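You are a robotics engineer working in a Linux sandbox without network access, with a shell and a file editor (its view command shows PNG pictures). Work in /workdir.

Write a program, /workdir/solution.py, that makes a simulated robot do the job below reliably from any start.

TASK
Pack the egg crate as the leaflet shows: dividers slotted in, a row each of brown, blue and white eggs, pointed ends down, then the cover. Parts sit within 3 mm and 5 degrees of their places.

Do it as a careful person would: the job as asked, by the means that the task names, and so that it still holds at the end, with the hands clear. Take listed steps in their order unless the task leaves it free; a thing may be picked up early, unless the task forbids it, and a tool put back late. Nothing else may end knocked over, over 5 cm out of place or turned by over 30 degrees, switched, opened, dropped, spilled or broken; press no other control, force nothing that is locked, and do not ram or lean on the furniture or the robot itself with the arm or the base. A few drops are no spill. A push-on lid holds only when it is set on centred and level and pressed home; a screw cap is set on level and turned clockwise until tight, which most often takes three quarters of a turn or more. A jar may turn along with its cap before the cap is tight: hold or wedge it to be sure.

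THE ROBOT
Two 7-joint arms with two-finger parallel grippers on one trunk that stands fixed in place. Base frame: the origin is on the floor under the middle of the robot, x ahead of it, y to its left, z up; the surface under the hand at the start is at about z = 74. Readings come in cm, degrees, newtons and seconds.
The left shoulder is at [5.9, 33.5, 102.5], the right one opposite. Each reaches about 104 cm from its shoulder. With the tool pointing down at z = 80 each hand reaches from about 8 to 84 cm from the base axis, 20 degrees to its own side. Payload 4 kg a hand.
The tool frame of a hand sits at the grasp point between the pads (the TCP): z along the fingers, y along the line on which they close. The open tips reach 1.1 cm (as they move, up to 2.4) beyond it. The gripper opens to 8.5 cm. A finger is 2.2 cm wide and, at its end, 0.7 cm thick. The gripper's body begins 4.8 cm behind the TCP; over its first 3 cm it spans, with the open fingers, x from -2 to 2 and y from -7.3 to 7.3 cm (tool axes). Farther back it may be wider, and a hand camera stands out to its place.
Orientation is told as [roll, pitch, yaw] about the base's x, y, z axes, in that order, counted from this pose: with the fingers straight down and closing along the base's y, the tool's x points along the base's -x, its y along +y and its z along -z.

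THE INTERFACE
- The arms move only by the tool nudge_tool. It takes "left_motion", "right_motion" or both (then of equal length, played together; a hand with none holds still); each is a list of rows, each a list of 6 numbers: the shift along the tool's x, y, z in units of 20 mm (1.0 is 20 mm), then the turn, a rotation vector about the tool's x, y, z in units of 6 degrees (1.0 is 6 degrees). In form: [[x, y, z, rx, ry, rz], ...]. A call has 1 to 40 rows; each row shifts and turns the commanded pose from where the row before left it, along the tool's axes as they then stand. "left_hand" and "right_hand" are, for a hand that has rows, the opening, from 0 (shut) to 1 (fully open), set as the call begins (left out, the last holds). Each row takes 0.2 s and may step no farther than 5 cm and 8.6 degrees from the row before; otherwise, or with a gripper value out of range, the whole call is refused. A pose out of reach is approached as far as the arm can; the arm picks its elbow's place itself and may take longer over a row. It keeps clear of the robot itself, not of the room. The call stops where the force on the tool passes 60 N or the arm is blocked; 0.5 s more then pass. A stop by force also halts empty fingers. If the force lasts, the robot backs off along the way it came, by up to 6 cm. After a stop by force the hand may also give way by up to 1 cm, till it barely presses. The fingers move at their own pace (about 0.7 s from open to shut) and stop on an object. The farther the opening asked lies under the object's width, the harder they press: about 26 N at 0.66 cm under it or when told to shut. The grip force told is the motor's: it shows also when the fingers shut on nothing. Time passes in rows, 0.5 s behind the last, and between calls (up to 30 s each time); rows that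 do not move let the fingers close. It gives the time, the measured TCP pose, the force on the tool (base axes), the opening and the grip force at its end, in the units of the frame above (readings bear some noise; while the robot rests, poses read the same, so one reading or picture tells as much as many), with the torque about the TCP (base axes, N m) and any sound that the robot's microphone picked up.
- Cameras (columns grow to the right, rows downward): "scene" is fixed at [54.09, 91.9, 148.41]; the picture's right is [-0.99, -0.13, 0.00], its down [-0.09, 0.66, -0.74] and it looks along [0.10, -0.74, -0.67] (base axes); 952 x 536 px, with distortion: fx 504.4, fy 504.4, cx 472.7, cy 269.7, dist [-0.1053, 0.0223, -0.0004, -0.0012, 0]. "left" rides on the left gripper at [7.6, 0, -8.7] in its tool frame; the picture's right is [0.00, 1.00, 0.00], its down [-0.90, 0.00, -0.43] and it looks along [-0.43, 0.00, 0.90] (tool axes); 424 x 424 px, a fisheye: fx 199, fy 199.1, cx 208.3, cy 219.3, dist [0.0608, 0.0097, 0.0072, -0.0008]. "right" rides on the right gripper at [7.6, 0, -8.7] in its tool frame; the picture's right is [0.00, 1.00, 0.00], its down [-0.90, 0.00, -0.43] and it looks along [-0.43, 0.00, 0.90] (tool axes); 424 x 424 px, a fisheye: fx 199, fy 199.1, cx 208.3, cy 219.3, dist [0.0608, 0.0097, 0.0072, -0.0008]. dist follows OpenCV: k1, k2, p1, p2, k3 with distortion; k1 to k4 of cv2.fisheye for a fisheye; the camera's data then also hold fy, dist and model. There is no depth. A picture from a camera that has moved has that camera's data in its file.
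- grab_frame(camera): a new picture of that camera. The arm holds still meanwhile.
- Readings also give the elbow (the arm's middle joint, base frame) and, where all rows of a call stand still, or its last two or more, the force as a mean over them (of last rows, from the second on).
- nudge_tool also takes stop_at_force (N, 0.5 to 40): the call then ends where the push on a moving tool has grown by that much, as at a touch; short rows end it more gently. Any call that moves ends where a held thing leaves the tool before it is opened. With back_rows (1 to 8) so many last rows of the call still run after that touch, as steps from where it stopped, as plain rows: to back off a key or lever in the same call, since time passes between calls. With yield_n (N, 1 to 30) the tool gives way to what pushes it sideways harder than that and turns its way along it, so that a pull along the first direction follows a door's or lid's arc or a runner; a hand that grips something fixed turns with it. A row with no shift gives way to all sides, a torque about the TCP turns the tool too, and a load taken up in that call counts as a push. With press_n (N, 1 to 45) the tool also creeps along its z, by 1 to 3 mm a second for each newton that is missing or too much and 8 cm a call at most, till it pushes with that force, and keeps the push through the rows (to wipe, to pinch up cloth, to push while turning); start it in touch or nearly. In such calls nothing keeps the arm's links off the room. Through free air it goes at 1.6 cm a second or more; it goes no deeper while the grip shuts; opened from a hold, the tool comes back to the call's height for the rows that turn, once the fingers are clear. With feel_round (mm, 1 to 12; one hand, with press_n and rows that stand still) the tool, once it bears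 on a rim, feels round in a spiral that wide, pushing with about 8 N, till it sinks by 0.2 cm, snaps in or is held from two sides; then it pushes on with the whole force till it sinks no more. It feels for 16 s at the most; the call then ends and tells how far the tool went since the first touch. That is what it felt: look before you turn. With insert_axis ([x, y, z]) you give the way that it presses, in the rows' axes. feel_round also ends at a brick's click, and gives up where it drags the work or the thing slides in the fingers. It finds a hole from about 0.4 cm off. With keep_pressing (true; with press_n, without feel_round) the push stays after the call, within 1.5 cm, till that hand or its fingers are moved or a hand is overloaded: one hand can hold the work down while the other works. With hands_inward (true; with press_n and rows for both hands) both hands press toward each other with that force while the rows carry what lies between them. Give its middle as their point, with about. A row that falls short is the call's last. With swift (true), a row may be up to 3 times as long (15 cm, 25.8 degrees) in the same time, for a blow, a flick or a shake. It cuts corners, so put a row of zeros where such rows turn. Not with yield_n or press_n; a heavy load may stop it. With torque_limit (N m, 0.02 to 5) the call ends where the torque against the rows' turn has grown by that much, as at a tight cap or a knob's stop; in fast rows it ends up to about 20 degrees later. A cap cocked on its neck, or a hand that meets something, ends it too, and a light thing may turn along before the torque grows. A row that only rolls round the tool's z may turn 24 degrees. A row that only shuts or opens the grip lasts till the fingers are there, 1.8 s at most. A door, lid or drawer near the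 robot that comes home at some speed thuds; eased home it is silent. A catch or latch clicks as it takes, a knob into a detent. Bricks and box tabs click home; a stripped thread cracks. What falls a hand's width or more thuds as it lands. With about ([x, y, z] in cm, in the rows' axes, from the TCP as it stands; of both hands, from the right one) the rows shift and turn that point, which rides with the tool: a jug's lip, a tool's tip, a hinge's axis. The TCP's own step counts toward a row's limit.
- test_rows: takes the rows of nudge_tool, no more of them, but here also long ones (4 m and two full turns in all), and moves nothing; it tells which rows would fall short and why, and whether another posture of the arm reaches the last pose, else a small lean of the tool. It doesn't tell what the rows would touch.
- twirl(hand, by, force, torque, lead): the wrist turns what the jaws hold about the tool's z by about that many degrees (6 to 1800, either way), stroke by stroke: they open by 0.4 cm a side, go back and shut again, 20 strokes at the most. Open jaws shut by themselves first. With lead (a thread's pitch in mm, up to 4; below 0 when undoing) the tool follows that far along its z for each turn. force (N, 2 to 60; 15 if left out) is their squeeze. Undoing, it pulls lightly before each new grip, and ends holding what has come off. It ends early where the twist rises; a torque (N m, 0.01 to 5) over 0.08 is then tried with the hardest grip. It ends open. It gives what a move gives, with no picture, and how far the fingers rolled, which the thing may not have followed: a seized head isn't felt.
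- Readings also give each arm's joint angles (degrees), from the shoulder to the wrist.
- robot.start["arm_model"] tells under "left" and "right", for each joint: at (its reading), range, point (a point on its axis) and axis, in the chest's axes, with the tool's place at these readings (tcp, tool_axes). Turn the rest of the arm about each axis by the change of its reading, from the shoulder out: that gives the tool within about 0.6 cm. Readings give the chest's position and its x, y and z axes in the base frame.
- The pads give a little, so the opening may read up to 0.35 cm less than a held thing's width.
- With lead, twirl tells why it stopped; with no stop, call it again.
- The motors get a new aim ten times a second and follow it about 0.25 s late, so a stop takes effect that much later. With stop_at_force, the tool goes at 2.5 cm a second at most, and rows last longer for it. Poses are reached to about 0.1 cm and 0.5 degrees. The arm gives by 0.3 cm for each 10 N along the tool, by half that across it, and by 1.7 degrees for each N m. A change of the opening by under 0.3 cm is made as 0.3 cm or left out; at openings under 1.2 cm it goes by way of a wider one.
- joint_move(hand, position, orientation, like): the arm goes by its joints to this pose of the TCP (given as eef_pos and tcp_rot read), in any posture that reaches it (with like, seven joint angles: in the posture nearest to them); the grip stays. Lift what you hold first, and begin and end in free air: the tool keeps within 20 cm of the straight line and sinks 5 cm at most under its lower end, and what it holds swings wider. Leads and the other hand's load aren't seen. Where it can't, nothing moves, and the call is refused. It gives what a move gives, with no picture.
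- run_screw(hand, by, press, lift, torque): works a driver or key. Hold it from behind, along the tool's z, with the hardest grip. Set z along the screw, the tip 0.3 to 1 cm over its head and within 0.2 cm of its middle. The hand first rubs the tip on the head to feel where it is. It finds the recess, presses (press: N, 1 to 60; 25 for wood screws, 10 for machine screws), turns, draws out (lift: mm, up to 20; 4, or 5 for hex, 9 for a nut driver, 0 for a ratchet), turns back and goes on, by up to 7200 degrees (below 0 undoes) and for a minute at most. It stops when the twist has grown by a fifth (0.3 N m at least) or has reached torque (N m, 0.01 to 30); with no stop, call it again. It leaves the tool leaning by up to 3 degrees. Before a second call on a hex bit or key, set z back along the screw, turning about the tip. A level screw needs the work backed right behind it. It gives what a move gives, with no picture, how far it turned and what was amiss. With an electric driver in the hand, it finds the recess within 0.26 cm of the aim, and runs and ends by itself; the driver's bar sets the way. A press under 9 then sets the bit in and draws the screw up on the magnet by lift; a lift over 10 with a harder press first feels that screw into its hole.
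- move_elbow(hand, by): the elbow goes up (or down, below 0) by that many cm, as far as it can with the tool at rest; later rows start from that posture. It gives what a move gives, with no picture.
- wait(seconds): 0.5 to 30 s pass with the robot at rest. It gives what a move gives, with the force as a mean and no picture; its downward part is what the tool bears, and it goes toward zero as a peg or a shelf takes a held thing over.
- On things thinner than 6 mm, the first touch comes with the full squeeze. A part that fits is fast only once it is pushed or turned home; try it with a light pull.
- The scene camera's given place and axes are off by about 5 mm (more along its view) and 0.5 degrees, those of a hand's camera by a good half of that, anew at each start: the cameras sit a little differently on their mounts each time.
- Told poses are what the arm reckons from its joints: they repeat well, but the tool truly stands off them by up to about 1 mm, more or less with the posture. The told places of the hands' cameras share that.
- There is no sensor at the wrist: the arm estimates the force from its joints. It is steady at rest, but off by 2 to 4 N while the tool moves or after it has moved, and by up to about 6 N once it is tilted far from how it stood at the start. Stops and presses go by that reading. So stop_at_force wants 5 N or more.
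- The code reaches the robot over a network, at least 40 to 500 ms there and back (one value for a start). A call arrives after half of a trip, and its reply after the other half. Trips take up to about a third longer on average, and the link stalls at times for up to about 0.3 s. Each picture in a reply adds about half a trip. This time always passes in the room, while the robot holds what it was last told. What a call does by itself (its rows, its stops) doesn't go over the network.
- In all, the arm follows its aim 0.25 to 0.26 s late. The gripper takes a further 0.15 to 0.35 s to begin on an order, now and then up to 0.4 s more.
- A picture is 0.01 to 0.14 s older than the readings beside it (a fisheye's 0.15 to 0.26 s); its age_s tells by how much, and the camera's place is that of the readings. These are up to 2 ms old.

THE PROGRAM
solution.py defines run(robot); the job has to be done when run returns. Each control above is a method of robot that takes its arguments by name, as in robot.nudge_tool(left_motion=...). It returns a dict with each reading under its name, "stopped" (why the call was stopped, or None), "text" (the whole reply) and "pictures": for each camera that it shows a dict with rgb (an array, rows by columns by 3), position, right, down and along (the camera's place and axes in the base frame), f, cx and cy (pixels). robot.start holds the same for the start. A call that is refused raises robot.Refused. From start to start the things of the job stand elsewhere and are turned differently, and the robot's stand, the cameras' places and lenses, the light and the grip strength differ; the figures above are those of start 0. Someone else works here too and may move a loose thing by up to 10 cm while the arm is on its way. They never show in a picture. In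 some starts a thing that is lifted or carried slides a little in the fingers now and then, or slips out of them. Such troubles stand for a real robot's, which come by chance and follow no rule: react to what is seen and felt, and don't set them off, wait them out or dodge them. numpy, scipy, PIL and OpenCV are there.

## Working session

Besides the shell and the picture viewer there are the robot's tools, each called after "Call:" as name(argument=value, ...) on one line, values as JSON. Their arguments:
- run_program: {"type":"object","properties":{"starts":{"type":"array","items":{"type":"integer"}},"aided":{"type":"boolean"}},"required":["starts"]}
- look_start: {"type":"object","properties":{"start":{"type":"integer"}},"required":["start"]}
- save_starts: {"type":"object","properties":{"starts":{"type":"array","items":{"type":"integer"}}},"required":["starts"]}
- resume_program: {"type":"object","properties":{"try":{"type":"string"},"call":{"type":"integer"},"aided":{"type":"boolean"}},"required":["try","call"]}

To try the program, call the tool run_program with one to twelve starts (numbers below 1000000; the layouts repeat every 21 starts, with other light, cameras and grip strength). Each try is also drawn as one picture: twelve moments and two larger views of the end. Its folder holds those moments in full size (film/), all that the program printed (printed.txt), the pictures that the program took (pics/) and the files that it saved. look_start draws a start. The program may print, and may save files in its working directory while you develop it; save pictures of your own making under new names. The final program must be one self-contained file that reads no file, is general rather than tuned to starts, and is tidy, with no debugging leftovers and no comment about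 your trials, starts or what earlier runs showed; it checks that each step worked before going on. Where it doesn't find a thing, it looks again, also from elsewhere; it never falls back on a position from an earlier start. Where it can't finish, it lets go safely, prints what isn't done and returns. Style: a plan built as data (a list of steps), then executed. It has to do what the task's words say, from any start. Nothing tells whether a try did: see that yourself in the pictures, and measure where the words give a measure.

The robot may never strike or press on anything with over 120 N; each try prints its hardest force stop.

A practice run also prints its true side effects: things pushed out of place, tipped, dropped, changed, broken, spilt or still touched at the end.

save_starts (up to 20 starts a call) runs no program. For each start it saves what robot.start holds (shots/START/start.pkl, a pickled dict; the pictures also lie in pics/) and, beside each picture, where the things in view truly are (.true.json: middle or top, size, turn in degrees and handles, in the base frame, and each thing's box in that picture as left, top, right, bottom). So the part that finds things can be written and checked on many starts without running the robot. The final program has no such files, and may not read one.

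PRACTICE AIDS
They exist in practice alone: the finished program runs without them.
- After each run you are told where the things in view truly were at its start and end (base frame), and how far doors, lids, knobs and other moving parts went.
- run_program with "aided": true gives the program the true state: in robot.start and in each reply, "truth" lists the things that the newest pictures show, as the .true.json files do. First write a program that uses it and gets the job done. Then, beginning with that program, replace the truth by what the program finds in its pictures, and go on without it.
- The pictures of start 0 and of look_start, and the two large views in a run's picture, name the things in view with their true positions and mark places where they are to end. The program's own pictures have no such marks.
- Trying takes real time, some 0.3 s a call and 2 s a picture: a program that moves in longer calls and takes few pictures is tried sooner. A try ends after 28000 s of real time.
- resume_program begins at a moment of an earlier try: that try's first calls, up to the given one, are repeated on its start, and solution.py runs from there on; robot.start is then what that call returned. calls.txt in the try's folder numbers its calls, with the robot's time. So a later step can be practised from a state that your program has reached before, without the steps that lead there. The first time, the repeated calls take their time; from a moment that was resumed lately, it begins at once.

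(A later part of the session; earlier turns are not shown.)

View /tmp/a.png

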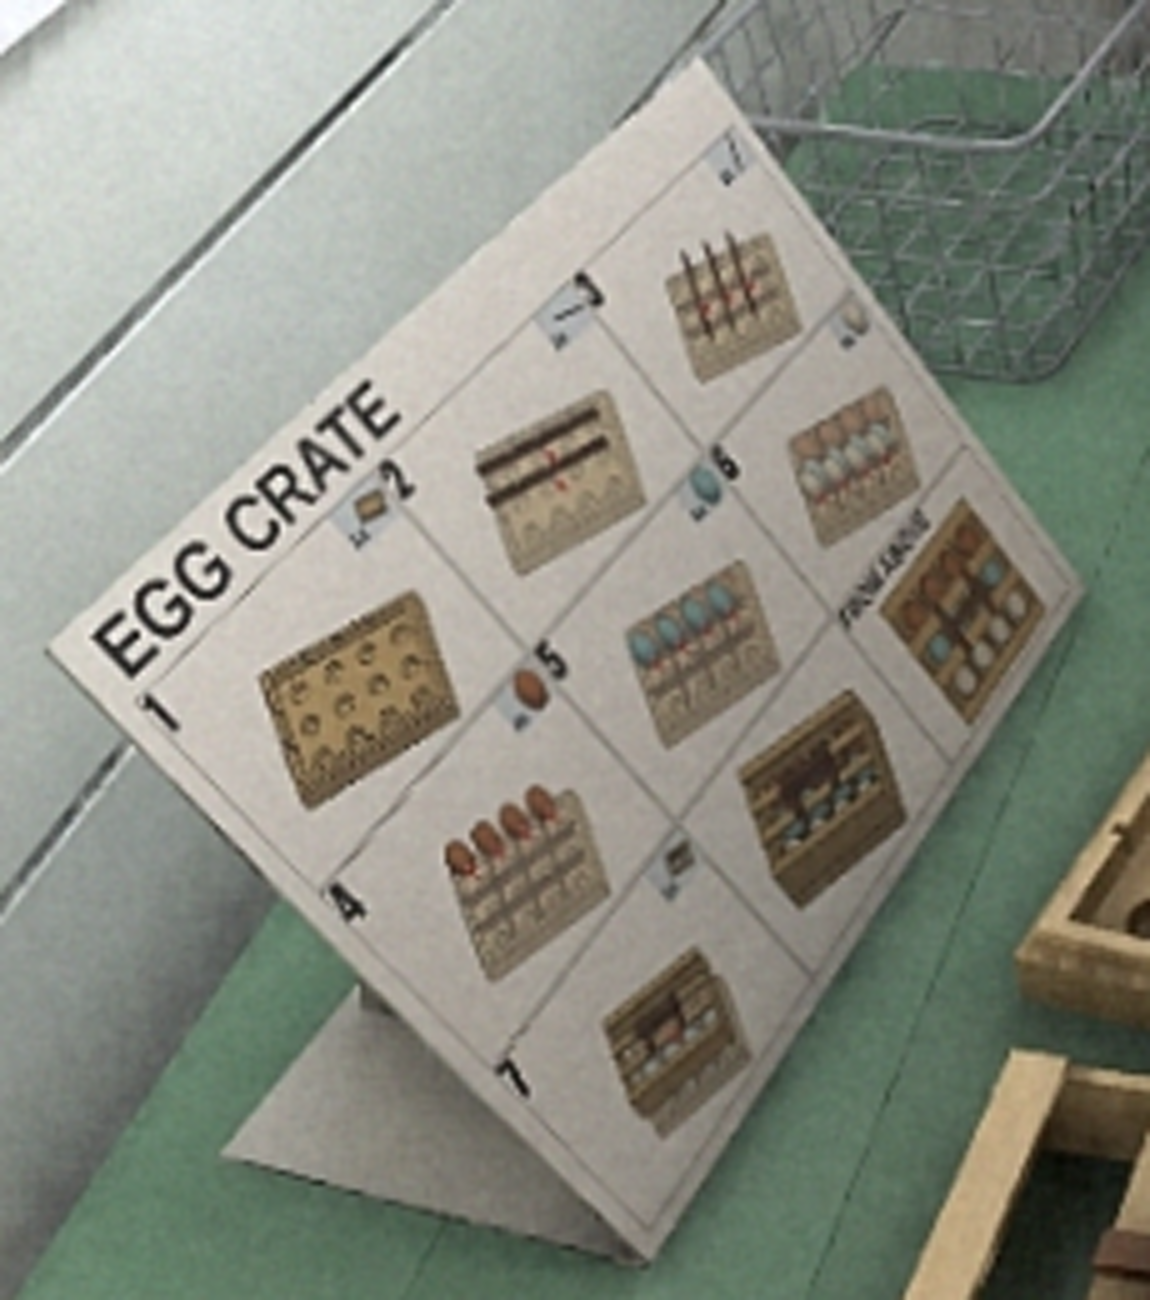

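View /tmp/b.png

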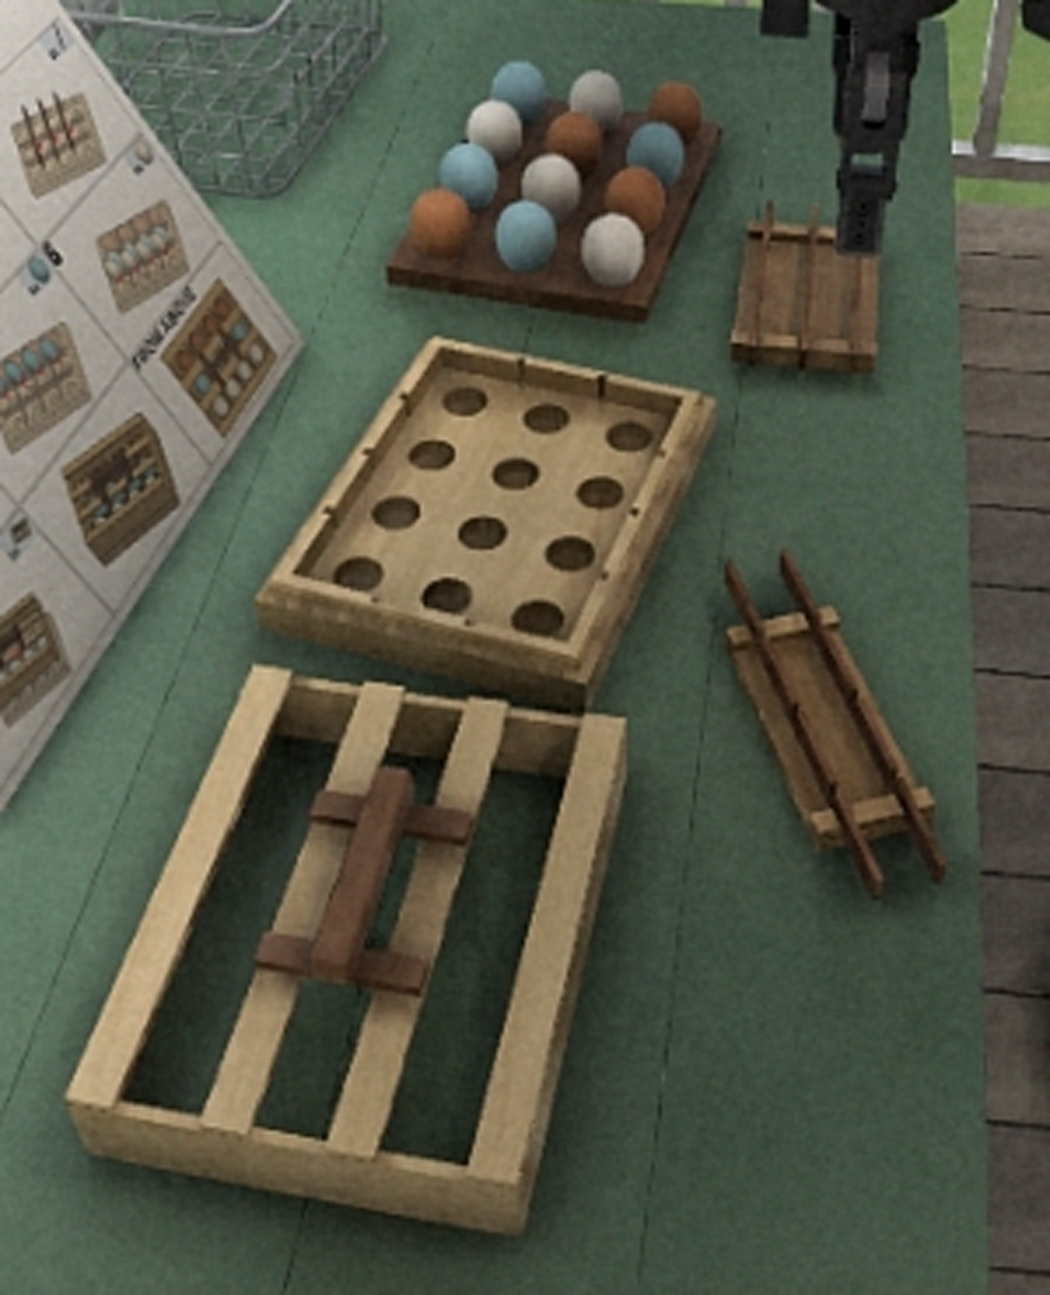

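```bash
cd /workdir; python3 -c "
import cv2, numpy as np
for k in range(4):
    ims=[]
    for s in range(k*6,k*6+6):
        im=cv2.imread('shots/%d/pics/000_scene.png'%s)
        cv2.putText(im,str(s),(10,40),0,1.2,(0,0,255),2)
        ims.append(im)
    m=np.vstack([np.hstack(ims[i:i+2]) for i in (0,2,4)])
    cv2.imwrite('/tmp/m%d.png'%k,m)
"; python3 -c "
import json,pickle
for s in range(23):
  T={}
  for c in ['scene','left','right']:
    for e in json.load(open('shots/%d/pics/000_%s.true.json'%(s,c)))['things']: T[(e['name'],tuple(e['centre']))]=e
  st=pickle.load(open('shots/%d/start.pkl'%s,'rb'))
  print(s,st['left_eef_pos'],st['right_eef_pos'],st['chest position'],st['pictures']['scene']['position'],len(T))
  for k,e in T.items():
    if 'egg' not in e['name'] or 'crate' in e['name']: print('   ',e['name'],e['centre'],e['size'],e['yaw'])
  E=[e for e in T.values() if e['name'].endswith('egg')]
  import numpy as np
  print('    eggs',len(E),np.mean([e['centre'] for e in E],0).round(1),set(e['yaw'] for e in E),set(e['tilt'] for e in E),set(tuple(e['size']) for e in E))
"
```

```text
0 [51.25, 18.07, 102.12] [42.55, -17.52, 106.35] [0.01, -0.0, 102.49] [ 54.09  91.9  148.41] 16
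    egg crate [70.8, 15.0, 75.7] [25.7, 20.1, 3.4] -101.0
    long divider [48.8, 28.7, 75.7] [23.3, 0.4, 1.8] -67.0
    long divider [51.9, 30.0, 75.7] [23.3, 0.4, 1.8] -67.0
    short divider [49.4, -10.1, 75.7] [17.7, 0.4, 1.8] -91.0
    short divider [52.8, -10.1, 75.7] [17.7, 0.4, 1.8] -91.0
    short divider [56.2, -10.2, 75.7] [17.7, 0.4, 1.8] -91.0
    eggs 10 [ 71.8 -20.   77.4] {-98.0} {0} {(4.3, 4.3, 5.7)}
1 [52.11, 24.28, 100.56] [49.95, -21.51, 102.06] [0.0, -0.0, 102.46] [  6.65 -72.21 226.27] 16
    egg crate [72.5, 17.6, 75.7] [25.7, 20.1, 3.4] -93.0
    long divider [50.4, 41.5, 75.7] [23.3, 0.4, 1.8] -74.0
    long divider [53.7, 42.4, 75.7] [23.3, 0.4, 1.8] -74.0
    short divider [47.8, 1.2, 75.7] [17.7, 0.4, 1.8] -101.0
    short divider [51.2, 0.6, 75.7] [17.7, 0.4, 1.8] -101.0
    short divider [54.5, -0.1, 75.7] [17.7, 0.4, 1.8] -101.0
    eggs 10 [ 69.9 -14.1  77.4] {-88.0} {0} {(4.3, 4.3, 5.7)}
2 [50.63, 19.74, 104.92] [49.4, -22.86, 103.46] [0.0, -0.0, 102.48] [ 21.95 -68.21 189.61] 16
    egg crate [68.5, 13.3, 75.7] [25.7, 20.1, 3.4] -90.0
    long divider [48.7, 31.8, 75.7] [23.3, 0.4, 1.8] -67.0
    long divider [51.8, 33.1, 75.7] [23.3, 0.4, 1.8] -67.0
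    short divider [45.5, -9.0, 75.7] [17.7, 0.4, 1.8] -93.0
    short divider [48.9, -9.2, 75.7] [17.7, 0.4, 1.8] -93.0
    short divider [52.3, -9.4, 75.7] [17.7, 0.4, 1.8] -93.0
    eggs 10 [ 70.7 -19.   77.4] {-92.0} {0} {(4.3, 4.3, 5.7)}
3 [51.01, 18.8, 99.39] [42.87, -16.76, 106.55] [-0.01, -0.0, 102.48] [ 24.05 -72.84 184.82] 16
    egg crate [72.8, 13.6, 75.7] [25.7, 20.1, 3.4] -82.0
    long divider [49.7, 30.5, 75.7] [23.3, 0.4, 1.8] -107.0
    long divider [52.9, 29.5, 75.7] [23.3, 0.4, 1.8] -107.0
    short divider [47.5, -4.9, 75.7] [17.7, 0.4, 1.8] -79.0
    short divider [50.9, -4.2, 75.7] [17.7, 0.4, 1.8] -79.0
    short divider [54.2, -3.6, 75.7] [17.7, 0.4, 1.8] -79.0
    eggs 10 [ 70.7 -18.5  77.4] {-88.0} {0} {(4.3, 4.3, 5.7)}
4 [43.88, 13.71, 106.74] [49.0, -23.6, 102.52] [0.01, 0.01, 102.47] [ 13.6  113.64 167.95] 16
    egg crate [72.1, 15.8, 75.7] [25.7, 20.1, 3.4] -83.0
    long divider [49.6, 29.6, 75.7] [23.3, 0.4, 1.8] -87.0
    long divider [53.0, 29.8, 75.7] [23.3, 0.4, 1.8] -87.0
    short divider [48.0, -7.6, 75.7] [17.7, 0.4, 1.8] -95.0
    short divider [51.3, -7.9, 75.7] [17.7, 0.4, 1.8] -95.0
    short divider [54.7, -8.2, 75.7] [17.7, 0.4, 1.8] -95.0
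    eggs 10 [ 71.6 -17.5  77.4] {-89.0} {0} {(4.3, 4.3, 5.7)}
5 [49.61, 22.13, 106.35] [47.43, -26.52, 108.17] [0.0, -0.01, 102.47] [ 34.36 -84.68 174.32] 16
    egg crate [70.5, 15.6, 75.7] [25.7, 20.1, 3.4] -82.0
    long divider [48.3, 40.1, 75.7] [23.3, 0.4, 1.8] -72.0
    long divider [51.6, 41.2, 75.7] [23.3, 0.4, 1.8] -72.0
    short divider [46.5, -7.5, 75.7] [17.7, 0.4, 1.8] -97.0
    short divider [49.9, -7.9, 75.7] [17.7, 0.4, 1.8] -97.0
    short divider [53.3, -8.3, 75.7] [17.7, 0.4, 1.8] -97.0
    eggs 10 [ 69.8 -16.7  77.4] {-94.0} {0} {(4.3, 4.3, 5.7)}
6 [48.08, 25.3, 105.84] [48.13, -25.22, 103.5] [0.01, -0.02, 102.48] [ 47.53  80.03 158.59] 16
    egg crate [69.4, 17.1, 75.7] [25.7, 20.1, 3.4] -95.0
    long divider [50.4, 33.0, 75.7] [23.3, 0.4, 1.8] -86.0
    long divider [53.8, 33.3, 75.7] [23.3, 0.4, 1.8] -86.0
    short divider [46.8, -10.4, 75.7] [17.7, 0.4, 1.8] -79.0
    short divider [50.1, -9.8, 75.7] [17.7, 0.4, 1.8] -79.0
    short divider [53.5, -9.2, 75.7] [17.7, 0.4, 1.8] -79.0
    eggs 10 [ 68.  -12.9  77.4] {-91.0} {0} {(4.3, 4.3, 5.7)}
7 [43.6, 14.51, 105.0] [51.25, -17.98, 102.54] [-0.01, -0.01, 102.49] [ 22.3   77.   156.63] 16
    egg crate [71.7, 14.3, 75.7] [25.7, 20.1, 3.4] -98.0
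    long divider [48.6, 38.2, 75.7] [23.3, 0.4, 1.8] -104.0
    long divider [51.9, 37.4, 75.7] [23.3, 0.4, 1.8] -104.0
    short divider [47.9, 5.2, 75.7] [17.7, 0.4, 1.8] -82.0
    short divider [51.3, 5.6, 75.7] [17.7, 0.4, 1.8] -82.0
    short divider [54.7, 6.1, 75.7] [17.7, 0.4, 1.8] -82.0
    eggs 10 [ 68.8 -18.6  77.4] {-93.0} {0} {(4.3, 4.3, 5.7)}
8 [42.72, 16.93, 107.66] [42.22, -18.22, 106.38] [-0.02, -0.01, 102.48] [ 33.2   80.4  163.44] 16
    egg crate [70.9, 12.6, 75.7] [25.7, 20.1, 3.4] -83.0
    long divider [47.8, 37.0, 75.7] [23.3, 0.4, 1.8] -94.0
    long divider [51.2, 36.7, 75.7] [23.3, 0.4, 1.8] -94.0
    short divider [47.7, 0.4, 75.7] [17.7, 0.4, 1.8] -99.0
    short divider [51.0, -0.2, 75.7] [17.7, 0.4, 1.8] -99.0
    short divider [54.4, -0.7, 75.7] [17.7, 0.4, 1.8] -99.0
    eggs 10 [ 69.7 -19.2  77.4] {-90.0} {0} {(4.3, 4.3, 5.7)}
9 [44.09, 12.97, 106.13] [49.78, -21.97, 99.52] [0.0, -0.02, 102.47] [ 13.36 115.17 167.95] 16
    egg crate [68.3, 14.3, 75.7] [25.7, 20.1, 3.4] -89.0
    long divider [45.4, 29.9, 75.7] [23.3, 0.4, 1.8] -89.0
    long divider [48.8, 30.0, 75.7] [23.3, 0.4, 1.8] -89.0
    short divider [45.2, -9.3, 75.7] [17.7, 0.4, 1.8] -90.0
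    short divider [48.6, -9.3, 75.7] [17.7, 0.4, 1.8] -90.0
    short divider [52.0, -9.3, 75.7] [17.7, 0.4, 1.8] -90.0
    eggs 10 [ 69.3 -15.8  77.4] {-84.0} {0} {(4.3, 4.3, 5.7)}
10 [50.95, 18.8, 103.37] [50.53, -19.86, 98.81] [-0.0, 0.01, 102.49] [ 37.45 120.7  165.99] 16
    egg crate [73.4, 17.1, 75.7] [25.7, 20.1, 3.4] -86.0
    long divider [49.9, 42.9, 75.7] [23.3, 0.4, 1.8] -81.0
    long divider [53.3, 43.4, 75.7] [23.3, 0.4, 1.8] -81.0
    short divider [47.1, 0.8, 75.7] [17.7, 0.4, 1.8] -90.0
    short divider [50.5, 0.8, 75.7] [17.7, 0.4, 1.8] -90.0
    short divider [53.9, 0.9, 75.7] [17.7, 0.4, 1.8] -90.0
    eggs 10 [ 69.7 -18.5  77.4] {-96.0} {0} {(4.3, 4.3, 5.7)}
11 [51.45, 17.76, 98.98] [30.14, -58.1, 106.77] [0.01, -0.0, 102.48] [ 22.53 -73.54 167.53] 16
    egg crate [73.0, 12.7, 75.7] [25.7, 20.1, 3.4] -86.0
    long divider [48.2, 35.3, 75.7] [23.3, 0.4, 1.8] -92.0
    long divider [51.6, 35.2, 75.7] [23.3, 0.4, 1.8] -92.0
    short divider [48.3, 0.1, 75.7] [17.7, 0.4, 1.8] -109.0
    short divider [51.5, -1.0, 75.7] [17.7, 0.4, 1.8] -109.0
    short divider [54.7, -2.1, 75.7] [17.7, 0.4, 1.8] -109.0
    eggs 10 [ 71.5 -19.   77.4] {-95.0} {0} {(4.3, 4.3, 5.7)}
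12 [49.88, 21.55, 104.65] [48.55, -24.27, 104.38] [-0.01, -0.01, 102.48] [ 31.11 -88.49 226.41] 16
    egg crate [69.7, 14.6, 75.7] [25.7, 20.1, 3.4] -86.0
    long divider [47.7, 29.7, 75.7] [23.3, 0.4, 1.8] -92.0
    long divider [51.1, 29.5, 75.7] [23.3, 0.4, 1.8] -92.0
    short divider [47.2, -10.4, 75.7] [17.7, 0.4, 1.8] -95.0
    short divider [50.6, -10.7, 75.7] [17.7, 0.4, 1.8] -95.0
    short divider [54.0, -11.0, 75.7] [17.7, 0.4, 1.8] -95.0
    eggs 10 [ 69.1 -19.2  77.4] {-91.0} {0} {(4.3, 4.3, 5.7)}
13 [51.37, 17.65, 103.25] [49.41, -22.76, 105.37] [0.0, -0.01, 102.49] [ 41.72  95.91 141.9 ] 16
    egg crate [68.8, 16.4, 75.7] [25.7, 20.1, 3.4] -81.0
    long divider [47.3, 40.4, 75.7] [23.3, 0.4, 1.8] -99.0
    long divider [50.6, 39.8, 75.7] [23.3, 0.4, 1.8] -99.0
    short divider [48.9, -9.9, 75.7] [17.7, 0.4, 1.8] -85.0
    short divider [52.3, -9.6, 75.7] [17.7, 0.4, 1.8] -85.0
    short divider [55.7, -9.3, 75.7] [17.7, 0.4, 1.8] -85.0
    eggs 10 [ 70.5 -17.8  77.4] {-94.0} {0} {(4.3, 4.3, 5.7)}
14 [50.03, 21.17, 105.14] [48.45, -24.66, 100.11] [-0.02, 0.01, 102.48] [ 24.7   91.22 139.24] 16
    egg crate [68.4, 15.6, 75.7] [25.7, 20.1, 3.4] -86.0
    long divider [48.1, 36.8, 75.7] [23.3, 0.4, 1.8] -70.0
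    long divider [51.3, 38.0, 75.7] [23.3, 0.4, 1.8] -70.0
    short divider [46.7, -12.6, 75.7] [17.7, 0.4, 1.8] -80.0
    short divider [50.1, -12.0, 75.7] [17.7, 0.4, 1.8] -80.0
    short divider [53.4, -11.4, 75.7] [17.7, 0.4, 1.8] -80.0
    eggs 10 [ 68.7 -16.   77.4] {-88.0} {0} {(4.3, 4.3, 5.7)}
15 [52.49, 14.04, 102.27] [55.13, -29.77, 98.22] [0.01, 0.01, 102.49] [ 42.4   87.09 149.45] 16
    egg crate [71.8, 10.8, 75.7] [25.7, 20.1, 3.4] -86.0
    long divider [49.9, 29.0, 75.7] [23.3, 0.4, 1.8] -64.0
    long divider [53.0, 30.5, 75.7] [23.3, 0.4, 1.8] -64.0
    short divider [46.3, -5.4, 75.7] [17.7, 0.4, 1.8] -87.0
    short divider [49.6, -5.3, 75.7] [17.7, 0.4, 1.8] -87.0
    short divider [53.0, -5.1, 75.7] [17.7, 0.4, 1.8] -87.0
    eggs 10 [ 68.8 -18.8  77.4] {-92.0} {0} {(4.3, 4.3, 5.7)}
16 [49.43, 22.59, 105.51] [50.76, -19.48, 101.31] [0.01, -0.0, 102.47] [ 59.21  96.19 142.54] 16
    egg crate [69.5, 16.5, 75.7] [25.7, 20.1, 3.4] -88.0
    long divider [45.4, 33.2, 75.7] [23.3, 0.4, 1.8] -90.0
    long divider [48.8, 33.2, 75.7] [23.3, 0.4, 1.8] -90.0
    short divider [46.1, -2.2, 75.7] [17.7, 0.4, 1.8] -96.0
    short divider [49.5, -2.5, 75.7] [17.7, 0.4, 1.8] -96.0
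    short divider [52.9, -2.9, 75.7] [17.7, 0.4, 1.8] -96.0
    eggs 10 [ 70.9 -17.   77.4] {-105.0} {0} {(4.3, 4.3, 5.7)}
17 [48.22, 25.05, 100.1] [50.89, -19.08, 100.32] [0.01, -0.0, 102.49] [ 32.93 -72.64 184.23] 16
    egg crate [73.9, 15.0, 75.7] [25.7, 20.1, 3.4] -87.0
    long divider [48.8, 34.1, 75.7] [23.3, 0.4, 1.8] -107.0
    long divider [52.1, 33.2, 75.7] [23.3, 0.4, 1.8] -107.0
    short divider [45.2, 1.4, 75.7] [17.7, 0.4, 1.8] -91.0
    short divider [48.6, 1.3, 75.7] [17.7, 0.4, 1.8] -91.0
    short divider [52.0, 1.3, 75.7] [17.7, 0.4, 1.8] -91.0
    eggs 10 [ 69.7 -14.8  77.4] {-95.0} {0} {(4.3, 4.3, 5.7)}
18 [49.99, 21.42, 103.56] [47.5, -26.43, 106.85] [-0.0, 0.0, 102.47] [ 43.32  27.94 185.74] 16
    egg crate [73.9, 14.5, 75.7] [25.7, 20.1, 3.4] -89.0
    long divider [51.3, 25.6, 75.7] [23.3, 0.4, 1.8] -70.0
    long divider [54.5, 26.7, 75.7] [23.3, 0.4, 1.8] -70.0
    short divider [49.7, -4.9, 75.7] [17.7, 0.4, 1.8] -106.0
    short divider [53.0, -5.8, 75.7] [17.7, 0.4, 1.8] -106.0
    short divider [56.3, -6.7, 75.7] [17.7, 0.4, 1.8] -106.0
    eggs 10 [ 71.6 -17.5  77.4] {-91.0} {0} {(4.3, 4.3, 5.7)}
19 [49.42, 22.65, 98.43] [48.02, -25.52, 105.5] [-0.01, 0.0, 102.46] [  7.86 -66.18 184.94] 16
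    egg crate [69.9, 12.8, 75.7] [25.7, 20.1, 3.4] -95.0
    long divider [47.5, 24.3, 75.7] [23.3, 0.4, 1.8] -90.0
    long divider [50.9, 24.4, 75.7] [23.3, 0.4, 1.8] -90.0
    short divider [46.8, -0.1, 75.7] [17.7, 0.4, 1.8] -86.0
    short divider [50.2, 0.1, 75.7] [17.7, 0.4, 1.8] -86.0
    short divider [53.6, 0.4, 75.7] [17.7, 0.4, 1.8] -86.0
    eggs 10 [ 70.2 -18.2  77.4] {-103.0} {0} {(4.3, 4.3, 5.7)}
20 [51.97, 15.79, 101.34] [50.84, -19.33, 105.21] [-0.02, 0.01, 102.47] [ 38.62  89.05 152.23] 16
    egg crate [72.3, 15.7, 75.7] [25.7, 20.1, 3.4] -101.0
    long divider [49.0, 41.7, 75.7] [23.3, 0.4, 1.8] -87.0
    long divider [52.4, 41.9, 75.7] [23.3, 0.4, 1.8] -87.0
    short divider [46.6, -7.3, 75.7] [17.7, 0.4, 1.8] -93.0
    short divider [50.0, -7.5, 75.7] [17.7, 0.4, 1.8] -93.0
    short divider [53.4, -7.7, 75.7] [17.7, 0.4, 1.8] -93.0
    eggs 10 [ 71.4 -20.2  77.4] {-103.0} {0} {(4.3, 4.3, 5.7)}
21 [44.49, 11.77, 105.25] [49.8, -21.72, 103.24] [0.01, -0.0, 102.47] [ 51.68  94.72 143.86] 16
    egg crate [70.8, 15.0, 75.7] [25.7, 20.1, 3.4] -101.0
    long divider [48.8, 28.7, 75.7] [23.3, 0.4, 1.8] -67.0
    long divider [51.9, 30.0, 75.7] [23.3, 0.4, 1.8] -67.0
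    short divider [49.4, -10.1, 75.7] [17.7, 0.4, 1.8] -91.0
    short divider [52.8, -10.1, 75.7] [17.7, 0.4, 1.8] -91.0
    short divider [56.2, -10.2, 75.7] [17.7, 0.4, 1.8] -91.0
    eggs 10 [ 71.8 -20.   77.4] {-98.0} {0} {(4.3, 4.3, 5.7)}
22 [41.11, 20.53, 107.91] [51.39, -17.76, 98.2] [0.0, 0.01, 102.49] [ 37.46 -85.77 166.96] 16
    egg crate [72.5, 17.6, 75.7] [25.7, 20.1, 3.4] -93.0
    long divider [50.4, 41.5, 75.7] [23.3, 0.4, 1.8] -74.0
    long divider [53.7, 42.4, 75.7] [23.3, 0.4, 1.8] -74.0
    short divider [47.8, 1.2, 75.7] [17.7, 0.4, 1.8] -101.0
    short divider [51.2, 0.6, 75.7] [17.7, 0.4, 1.8] -101.0
    short divider [54.5, -0.1, 75.7] [17.7, 0.4, 1.8] -101.0
    eggs 10 [ 69.9 -14.1  77.4] {-88.0} {0} {(4.3, 4.3, 5.7)}
```

View /tmp/m0.png

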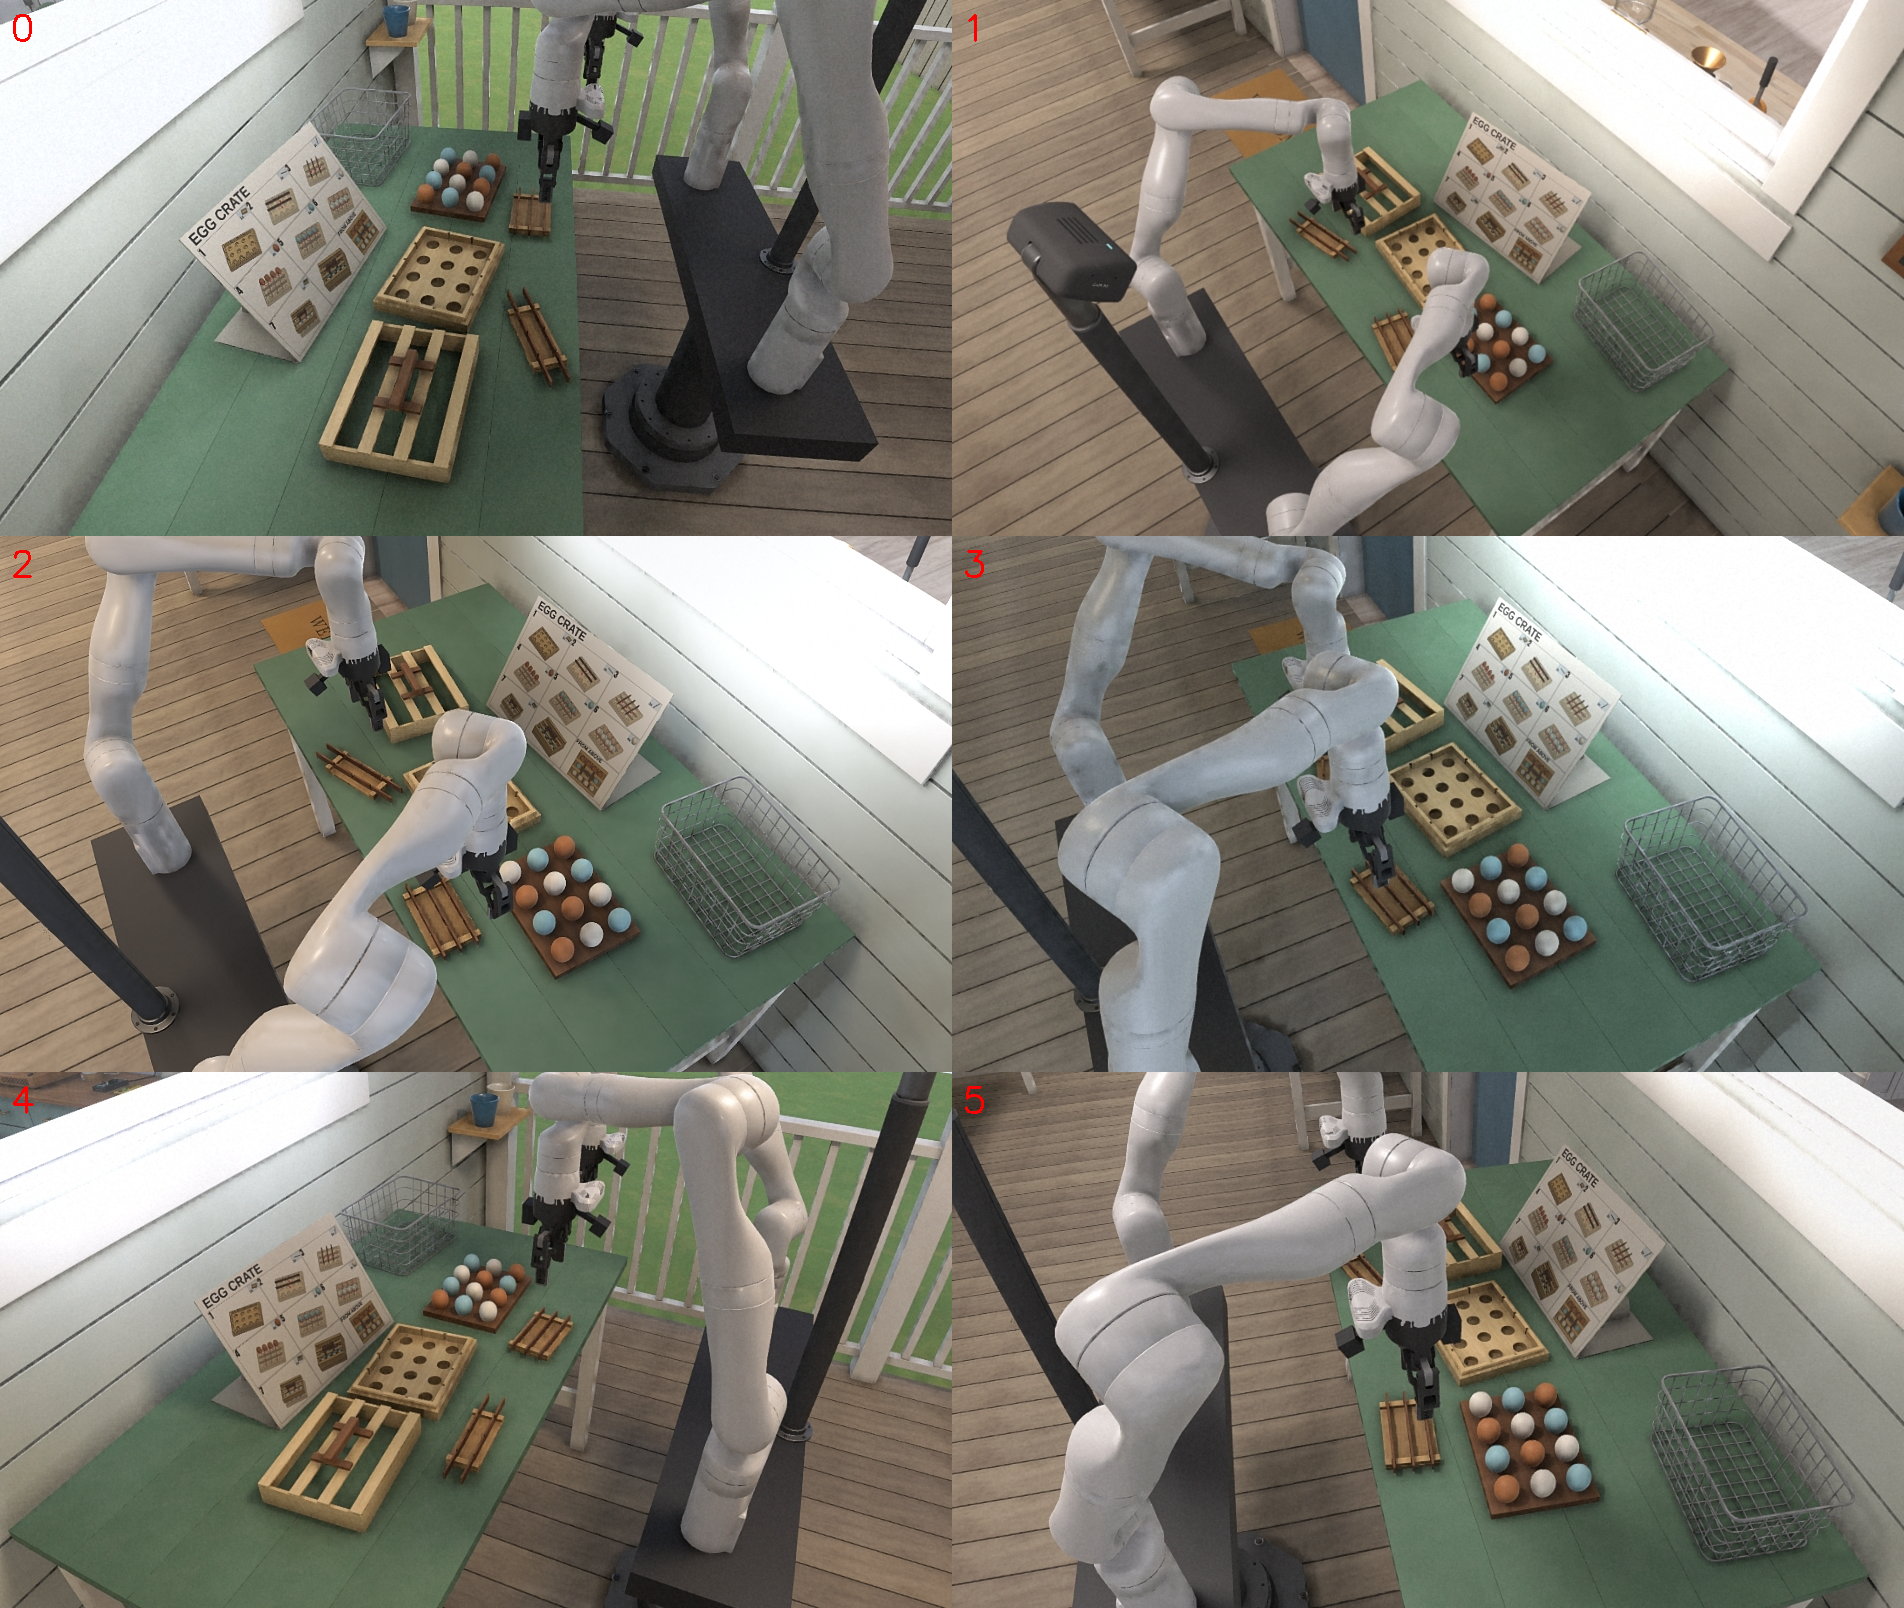

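View /tmp/m1.png

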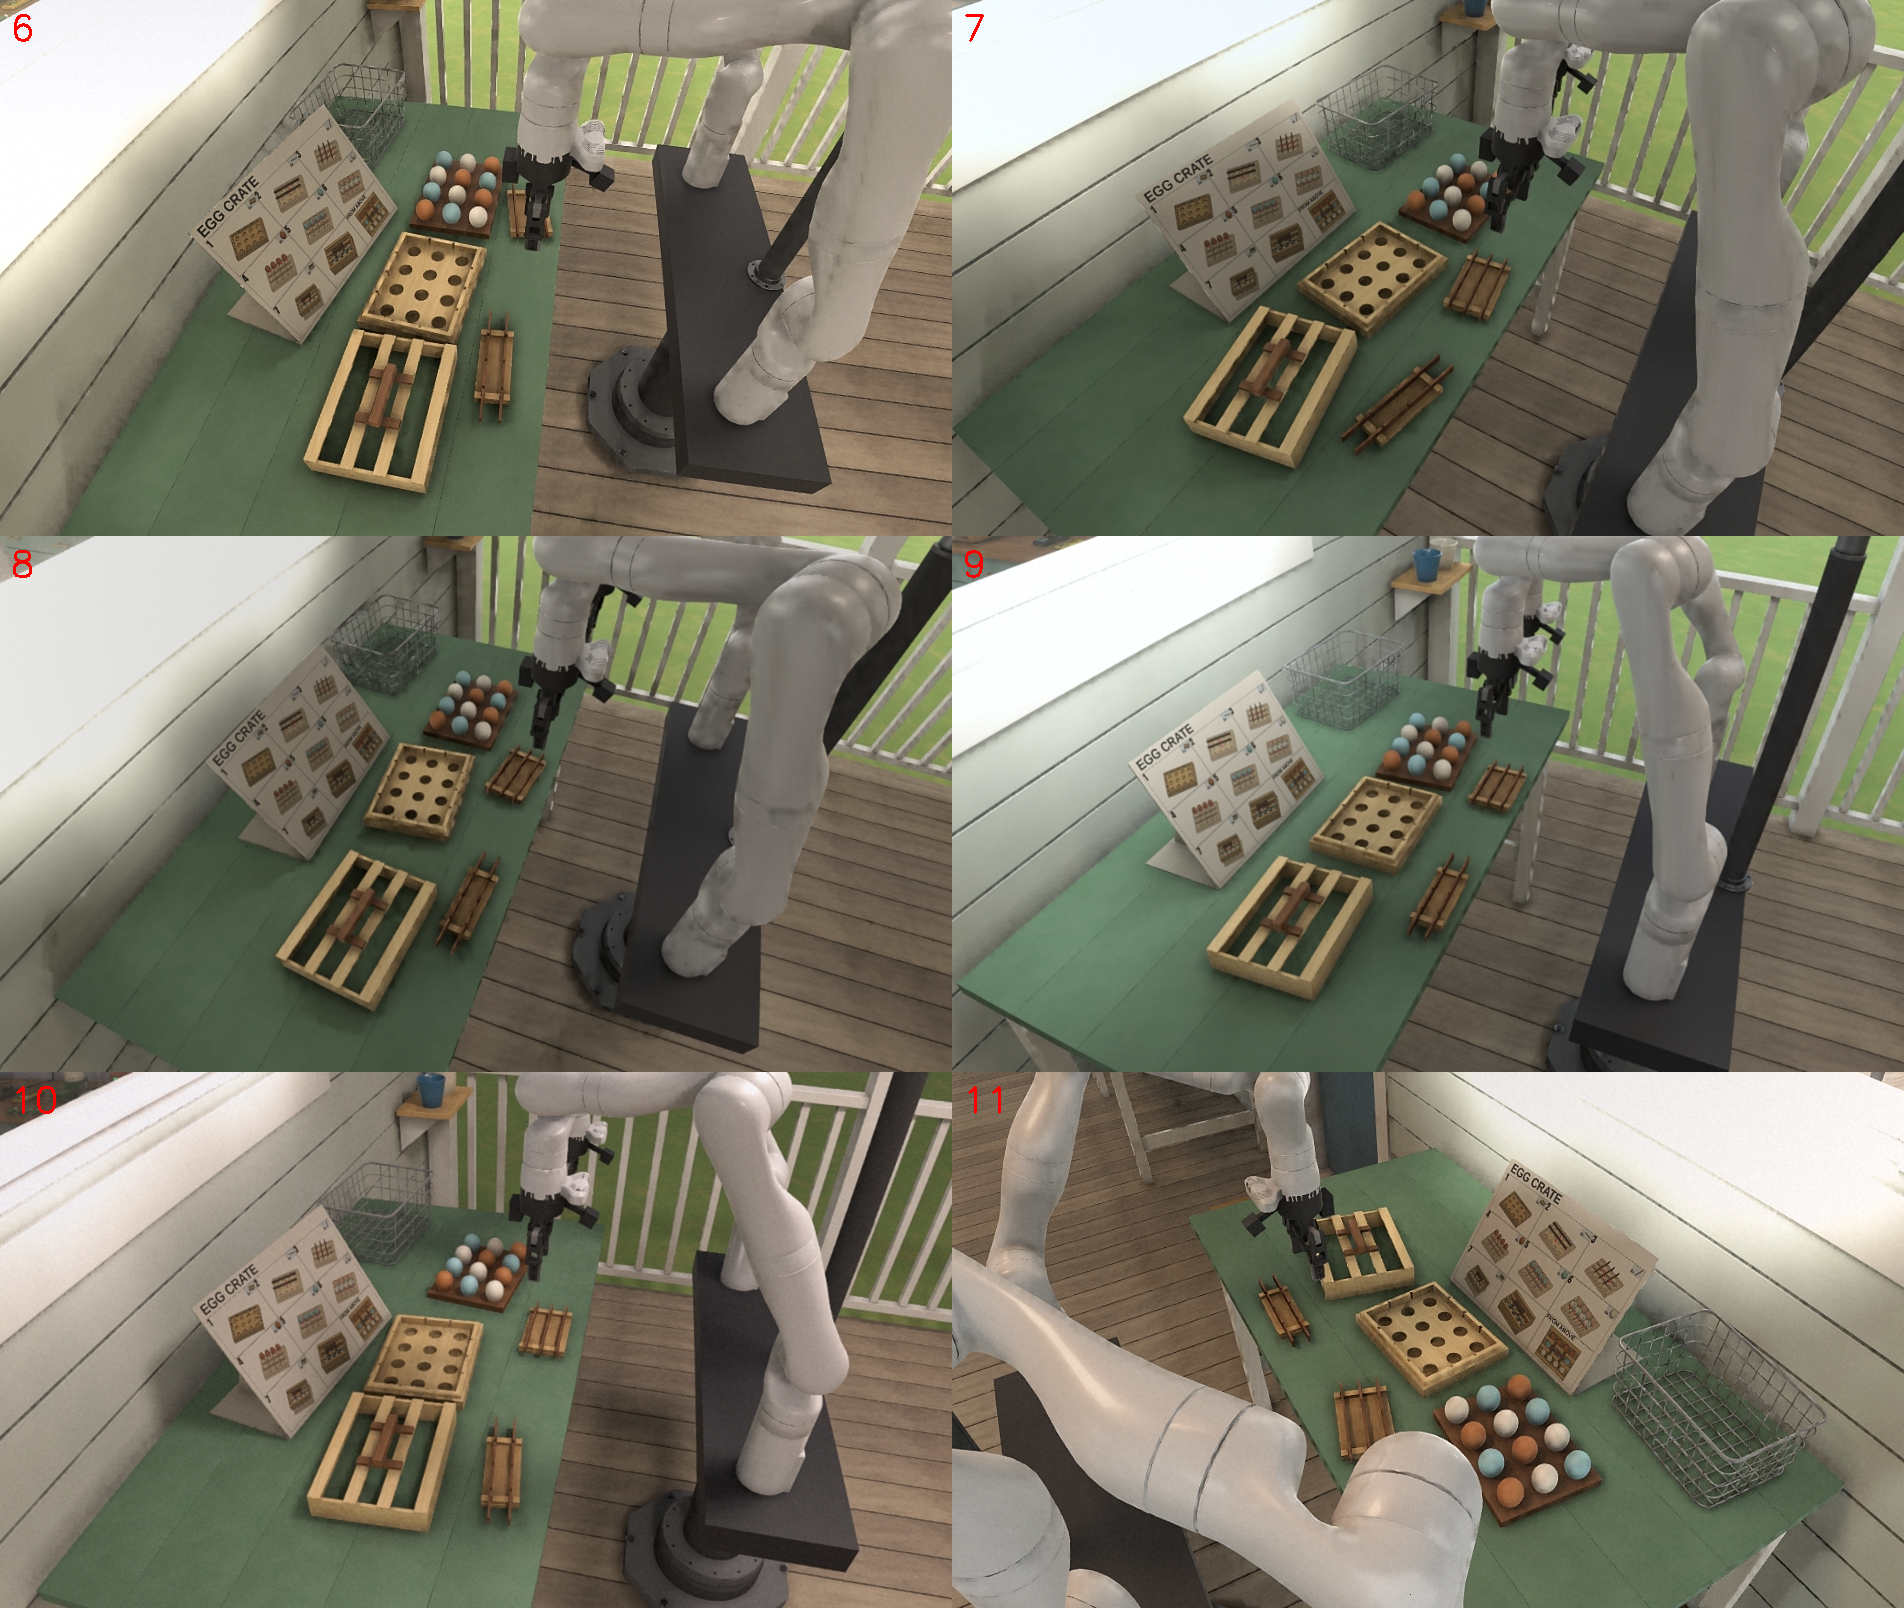

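```bash
mkdir -p /workdir/dev; cd /workdir; cat > dev/base.py <<'EOF'
import numpy as np, cv2, pickle, time
from scipy.spatial.transform import Rotation as Rot
R0=np.diag([-1.,1,-1])
def ori(roll=0,pitch=0,yaw=0): return Rot.from_euler('xyz',[roll,pitch,yaw],degrees=True).as_matrix()@R0
def rpy(R): return Rot.from_matrix(R@R0).as_euler('xyz',degrees=True)
def rows_to(p0,Ra,p1,Rb,step=4.0,turn=8.0):
    rv=Rot.from_matrix(Ra.T@Rb).as_rotvec()
    n=max(1,int(np.ceil(np.linalg.norm(p1-p0)/step)),int(np.ceil(np.degrees(np.linalg.norm(rv))/turn)))
    out=[];R=Ra
    for i in range(n):
        out.append(list(R.T@(p1-p0)/n/2)+list(np.degrees(rv)/n/6))
        R=R@Rot.from_rotvec(rv/n).as_matrix()
    return [[float(v) for v in r] for r in out]
class B:
    def __init__(s,robot): s.r=robot; s.last=robot.start; s.log=[]
    def pose(s,h): return np.array(s.last[h+'_eef_pos']),ori(*s.last[h+'_tcp_rot'])
    def go(s,h,p,R,grip=None,step=4.0,**k):
        p0,Ra=s.pose(h)
        rows=rows_to(p0,Ra,np.array(p,float),R,step)
        a={h+'_motion':rows}
        if grip is not None:a[h+'_hand']=grip
        t=time.time()
        s.last=s.r.nudge_tool(**a,**k)
        L=s.last
        print('go',h,np.round(p,2),rpy(R).round(2),'->',L[h+'_eef_pos'],L[h+'_tcp_rot'],'F',L[h+'_ft_force'],'op',L[h+'_opening'],L[h+'_gripper_force'],'t',L['t'],L['stopped'],list(L.get('pictures',{})),'%.1fs'%(time.time()-t))
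        return L
    def snap(s,h,tag=''):
        t=time.time()
        L=s.r.grab_frame(camera=h)
        d={k:v for k,v in L.items()}
        d['tag']=tag; d['cam']=h; d['prev']={k:v for k,v in s.last.items() if k!='pictures'}
        s.log.append(d)
        return L
    def save(s): pickle.dump(s.log,open('log.pkl','wb'))
EOF
cat dev/base.py > solution.py; cat >> solution.py <<'EOF'
def run(robot):
    b=B(robot)
    print([k for k in robot.start]); print(len(robot.start['truth']))
    for e in robot.start['truth']: print(e)
    L=b.go('left',[70,15,92],ori(0,0,-11),grip=1.0)
    print(L['text'])
    L=b.snap('left','crate'); print(L['text'],list(L))
    b.go('left',[70,15,92],ori(0,0,-11)); 
    b.go('left',[70,15,92],ori(0,0,-11)); 
    b.go('left',[76,15,84],ori(0,0,-11)); b.snap('left','crate')
    b.go('left',[68,15,81],ori(0,0,-11)); b.snap('left','crate')
    b.go('left',[68,24,81],ori(0,0,-11)); b.snap('left','crate')
    b.go('left',[68,15,84],ori(0,0,-101)); b.snap('left','crate')
    b.go('left',[68,5,81],ori(0,0,-101)); b.snap('left','crate')
    b.go('left',[70,15,100],ori(0,-30,0)); b.snap('left','leaf')
    b.go('left',[70,46,95],ori(0,0,0)); b.snap('left','cover')
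    b.go('left',[66,46,88],ori(0,-20,0)); b.snap('left','cover')
    b.go('left',[52,30,88],ori(0,0,23)); b.snap('left','long')
    b.go('left',[47,28,81],ori(0,-15,23)); b.snap('left','long')
    b.go('left',[50,29,84],ori(0,0,-67)); b.snap('left','long')
    b.go('left',[50,40,100],ori(0,0,0))
    b.go('right',[54,-10,88],ori(0,0,0)); b.snap('right','short')
    b.go('right',[48,-10,81],ori(0,-15,0)); b.snap('right','short')
    b.go('right',[72,-20,94],ori(0,0,-8)); b.snap('right','eggs')
    b.go('right',[64,-20,85],ori(0,-25,-8)); b.snap('right','eggs')
    print(robot.test_rows(right_motion=[[-8,0,0,0,0,0]])['text'])
    b.save()
EOF
```

```text
(no output)
```

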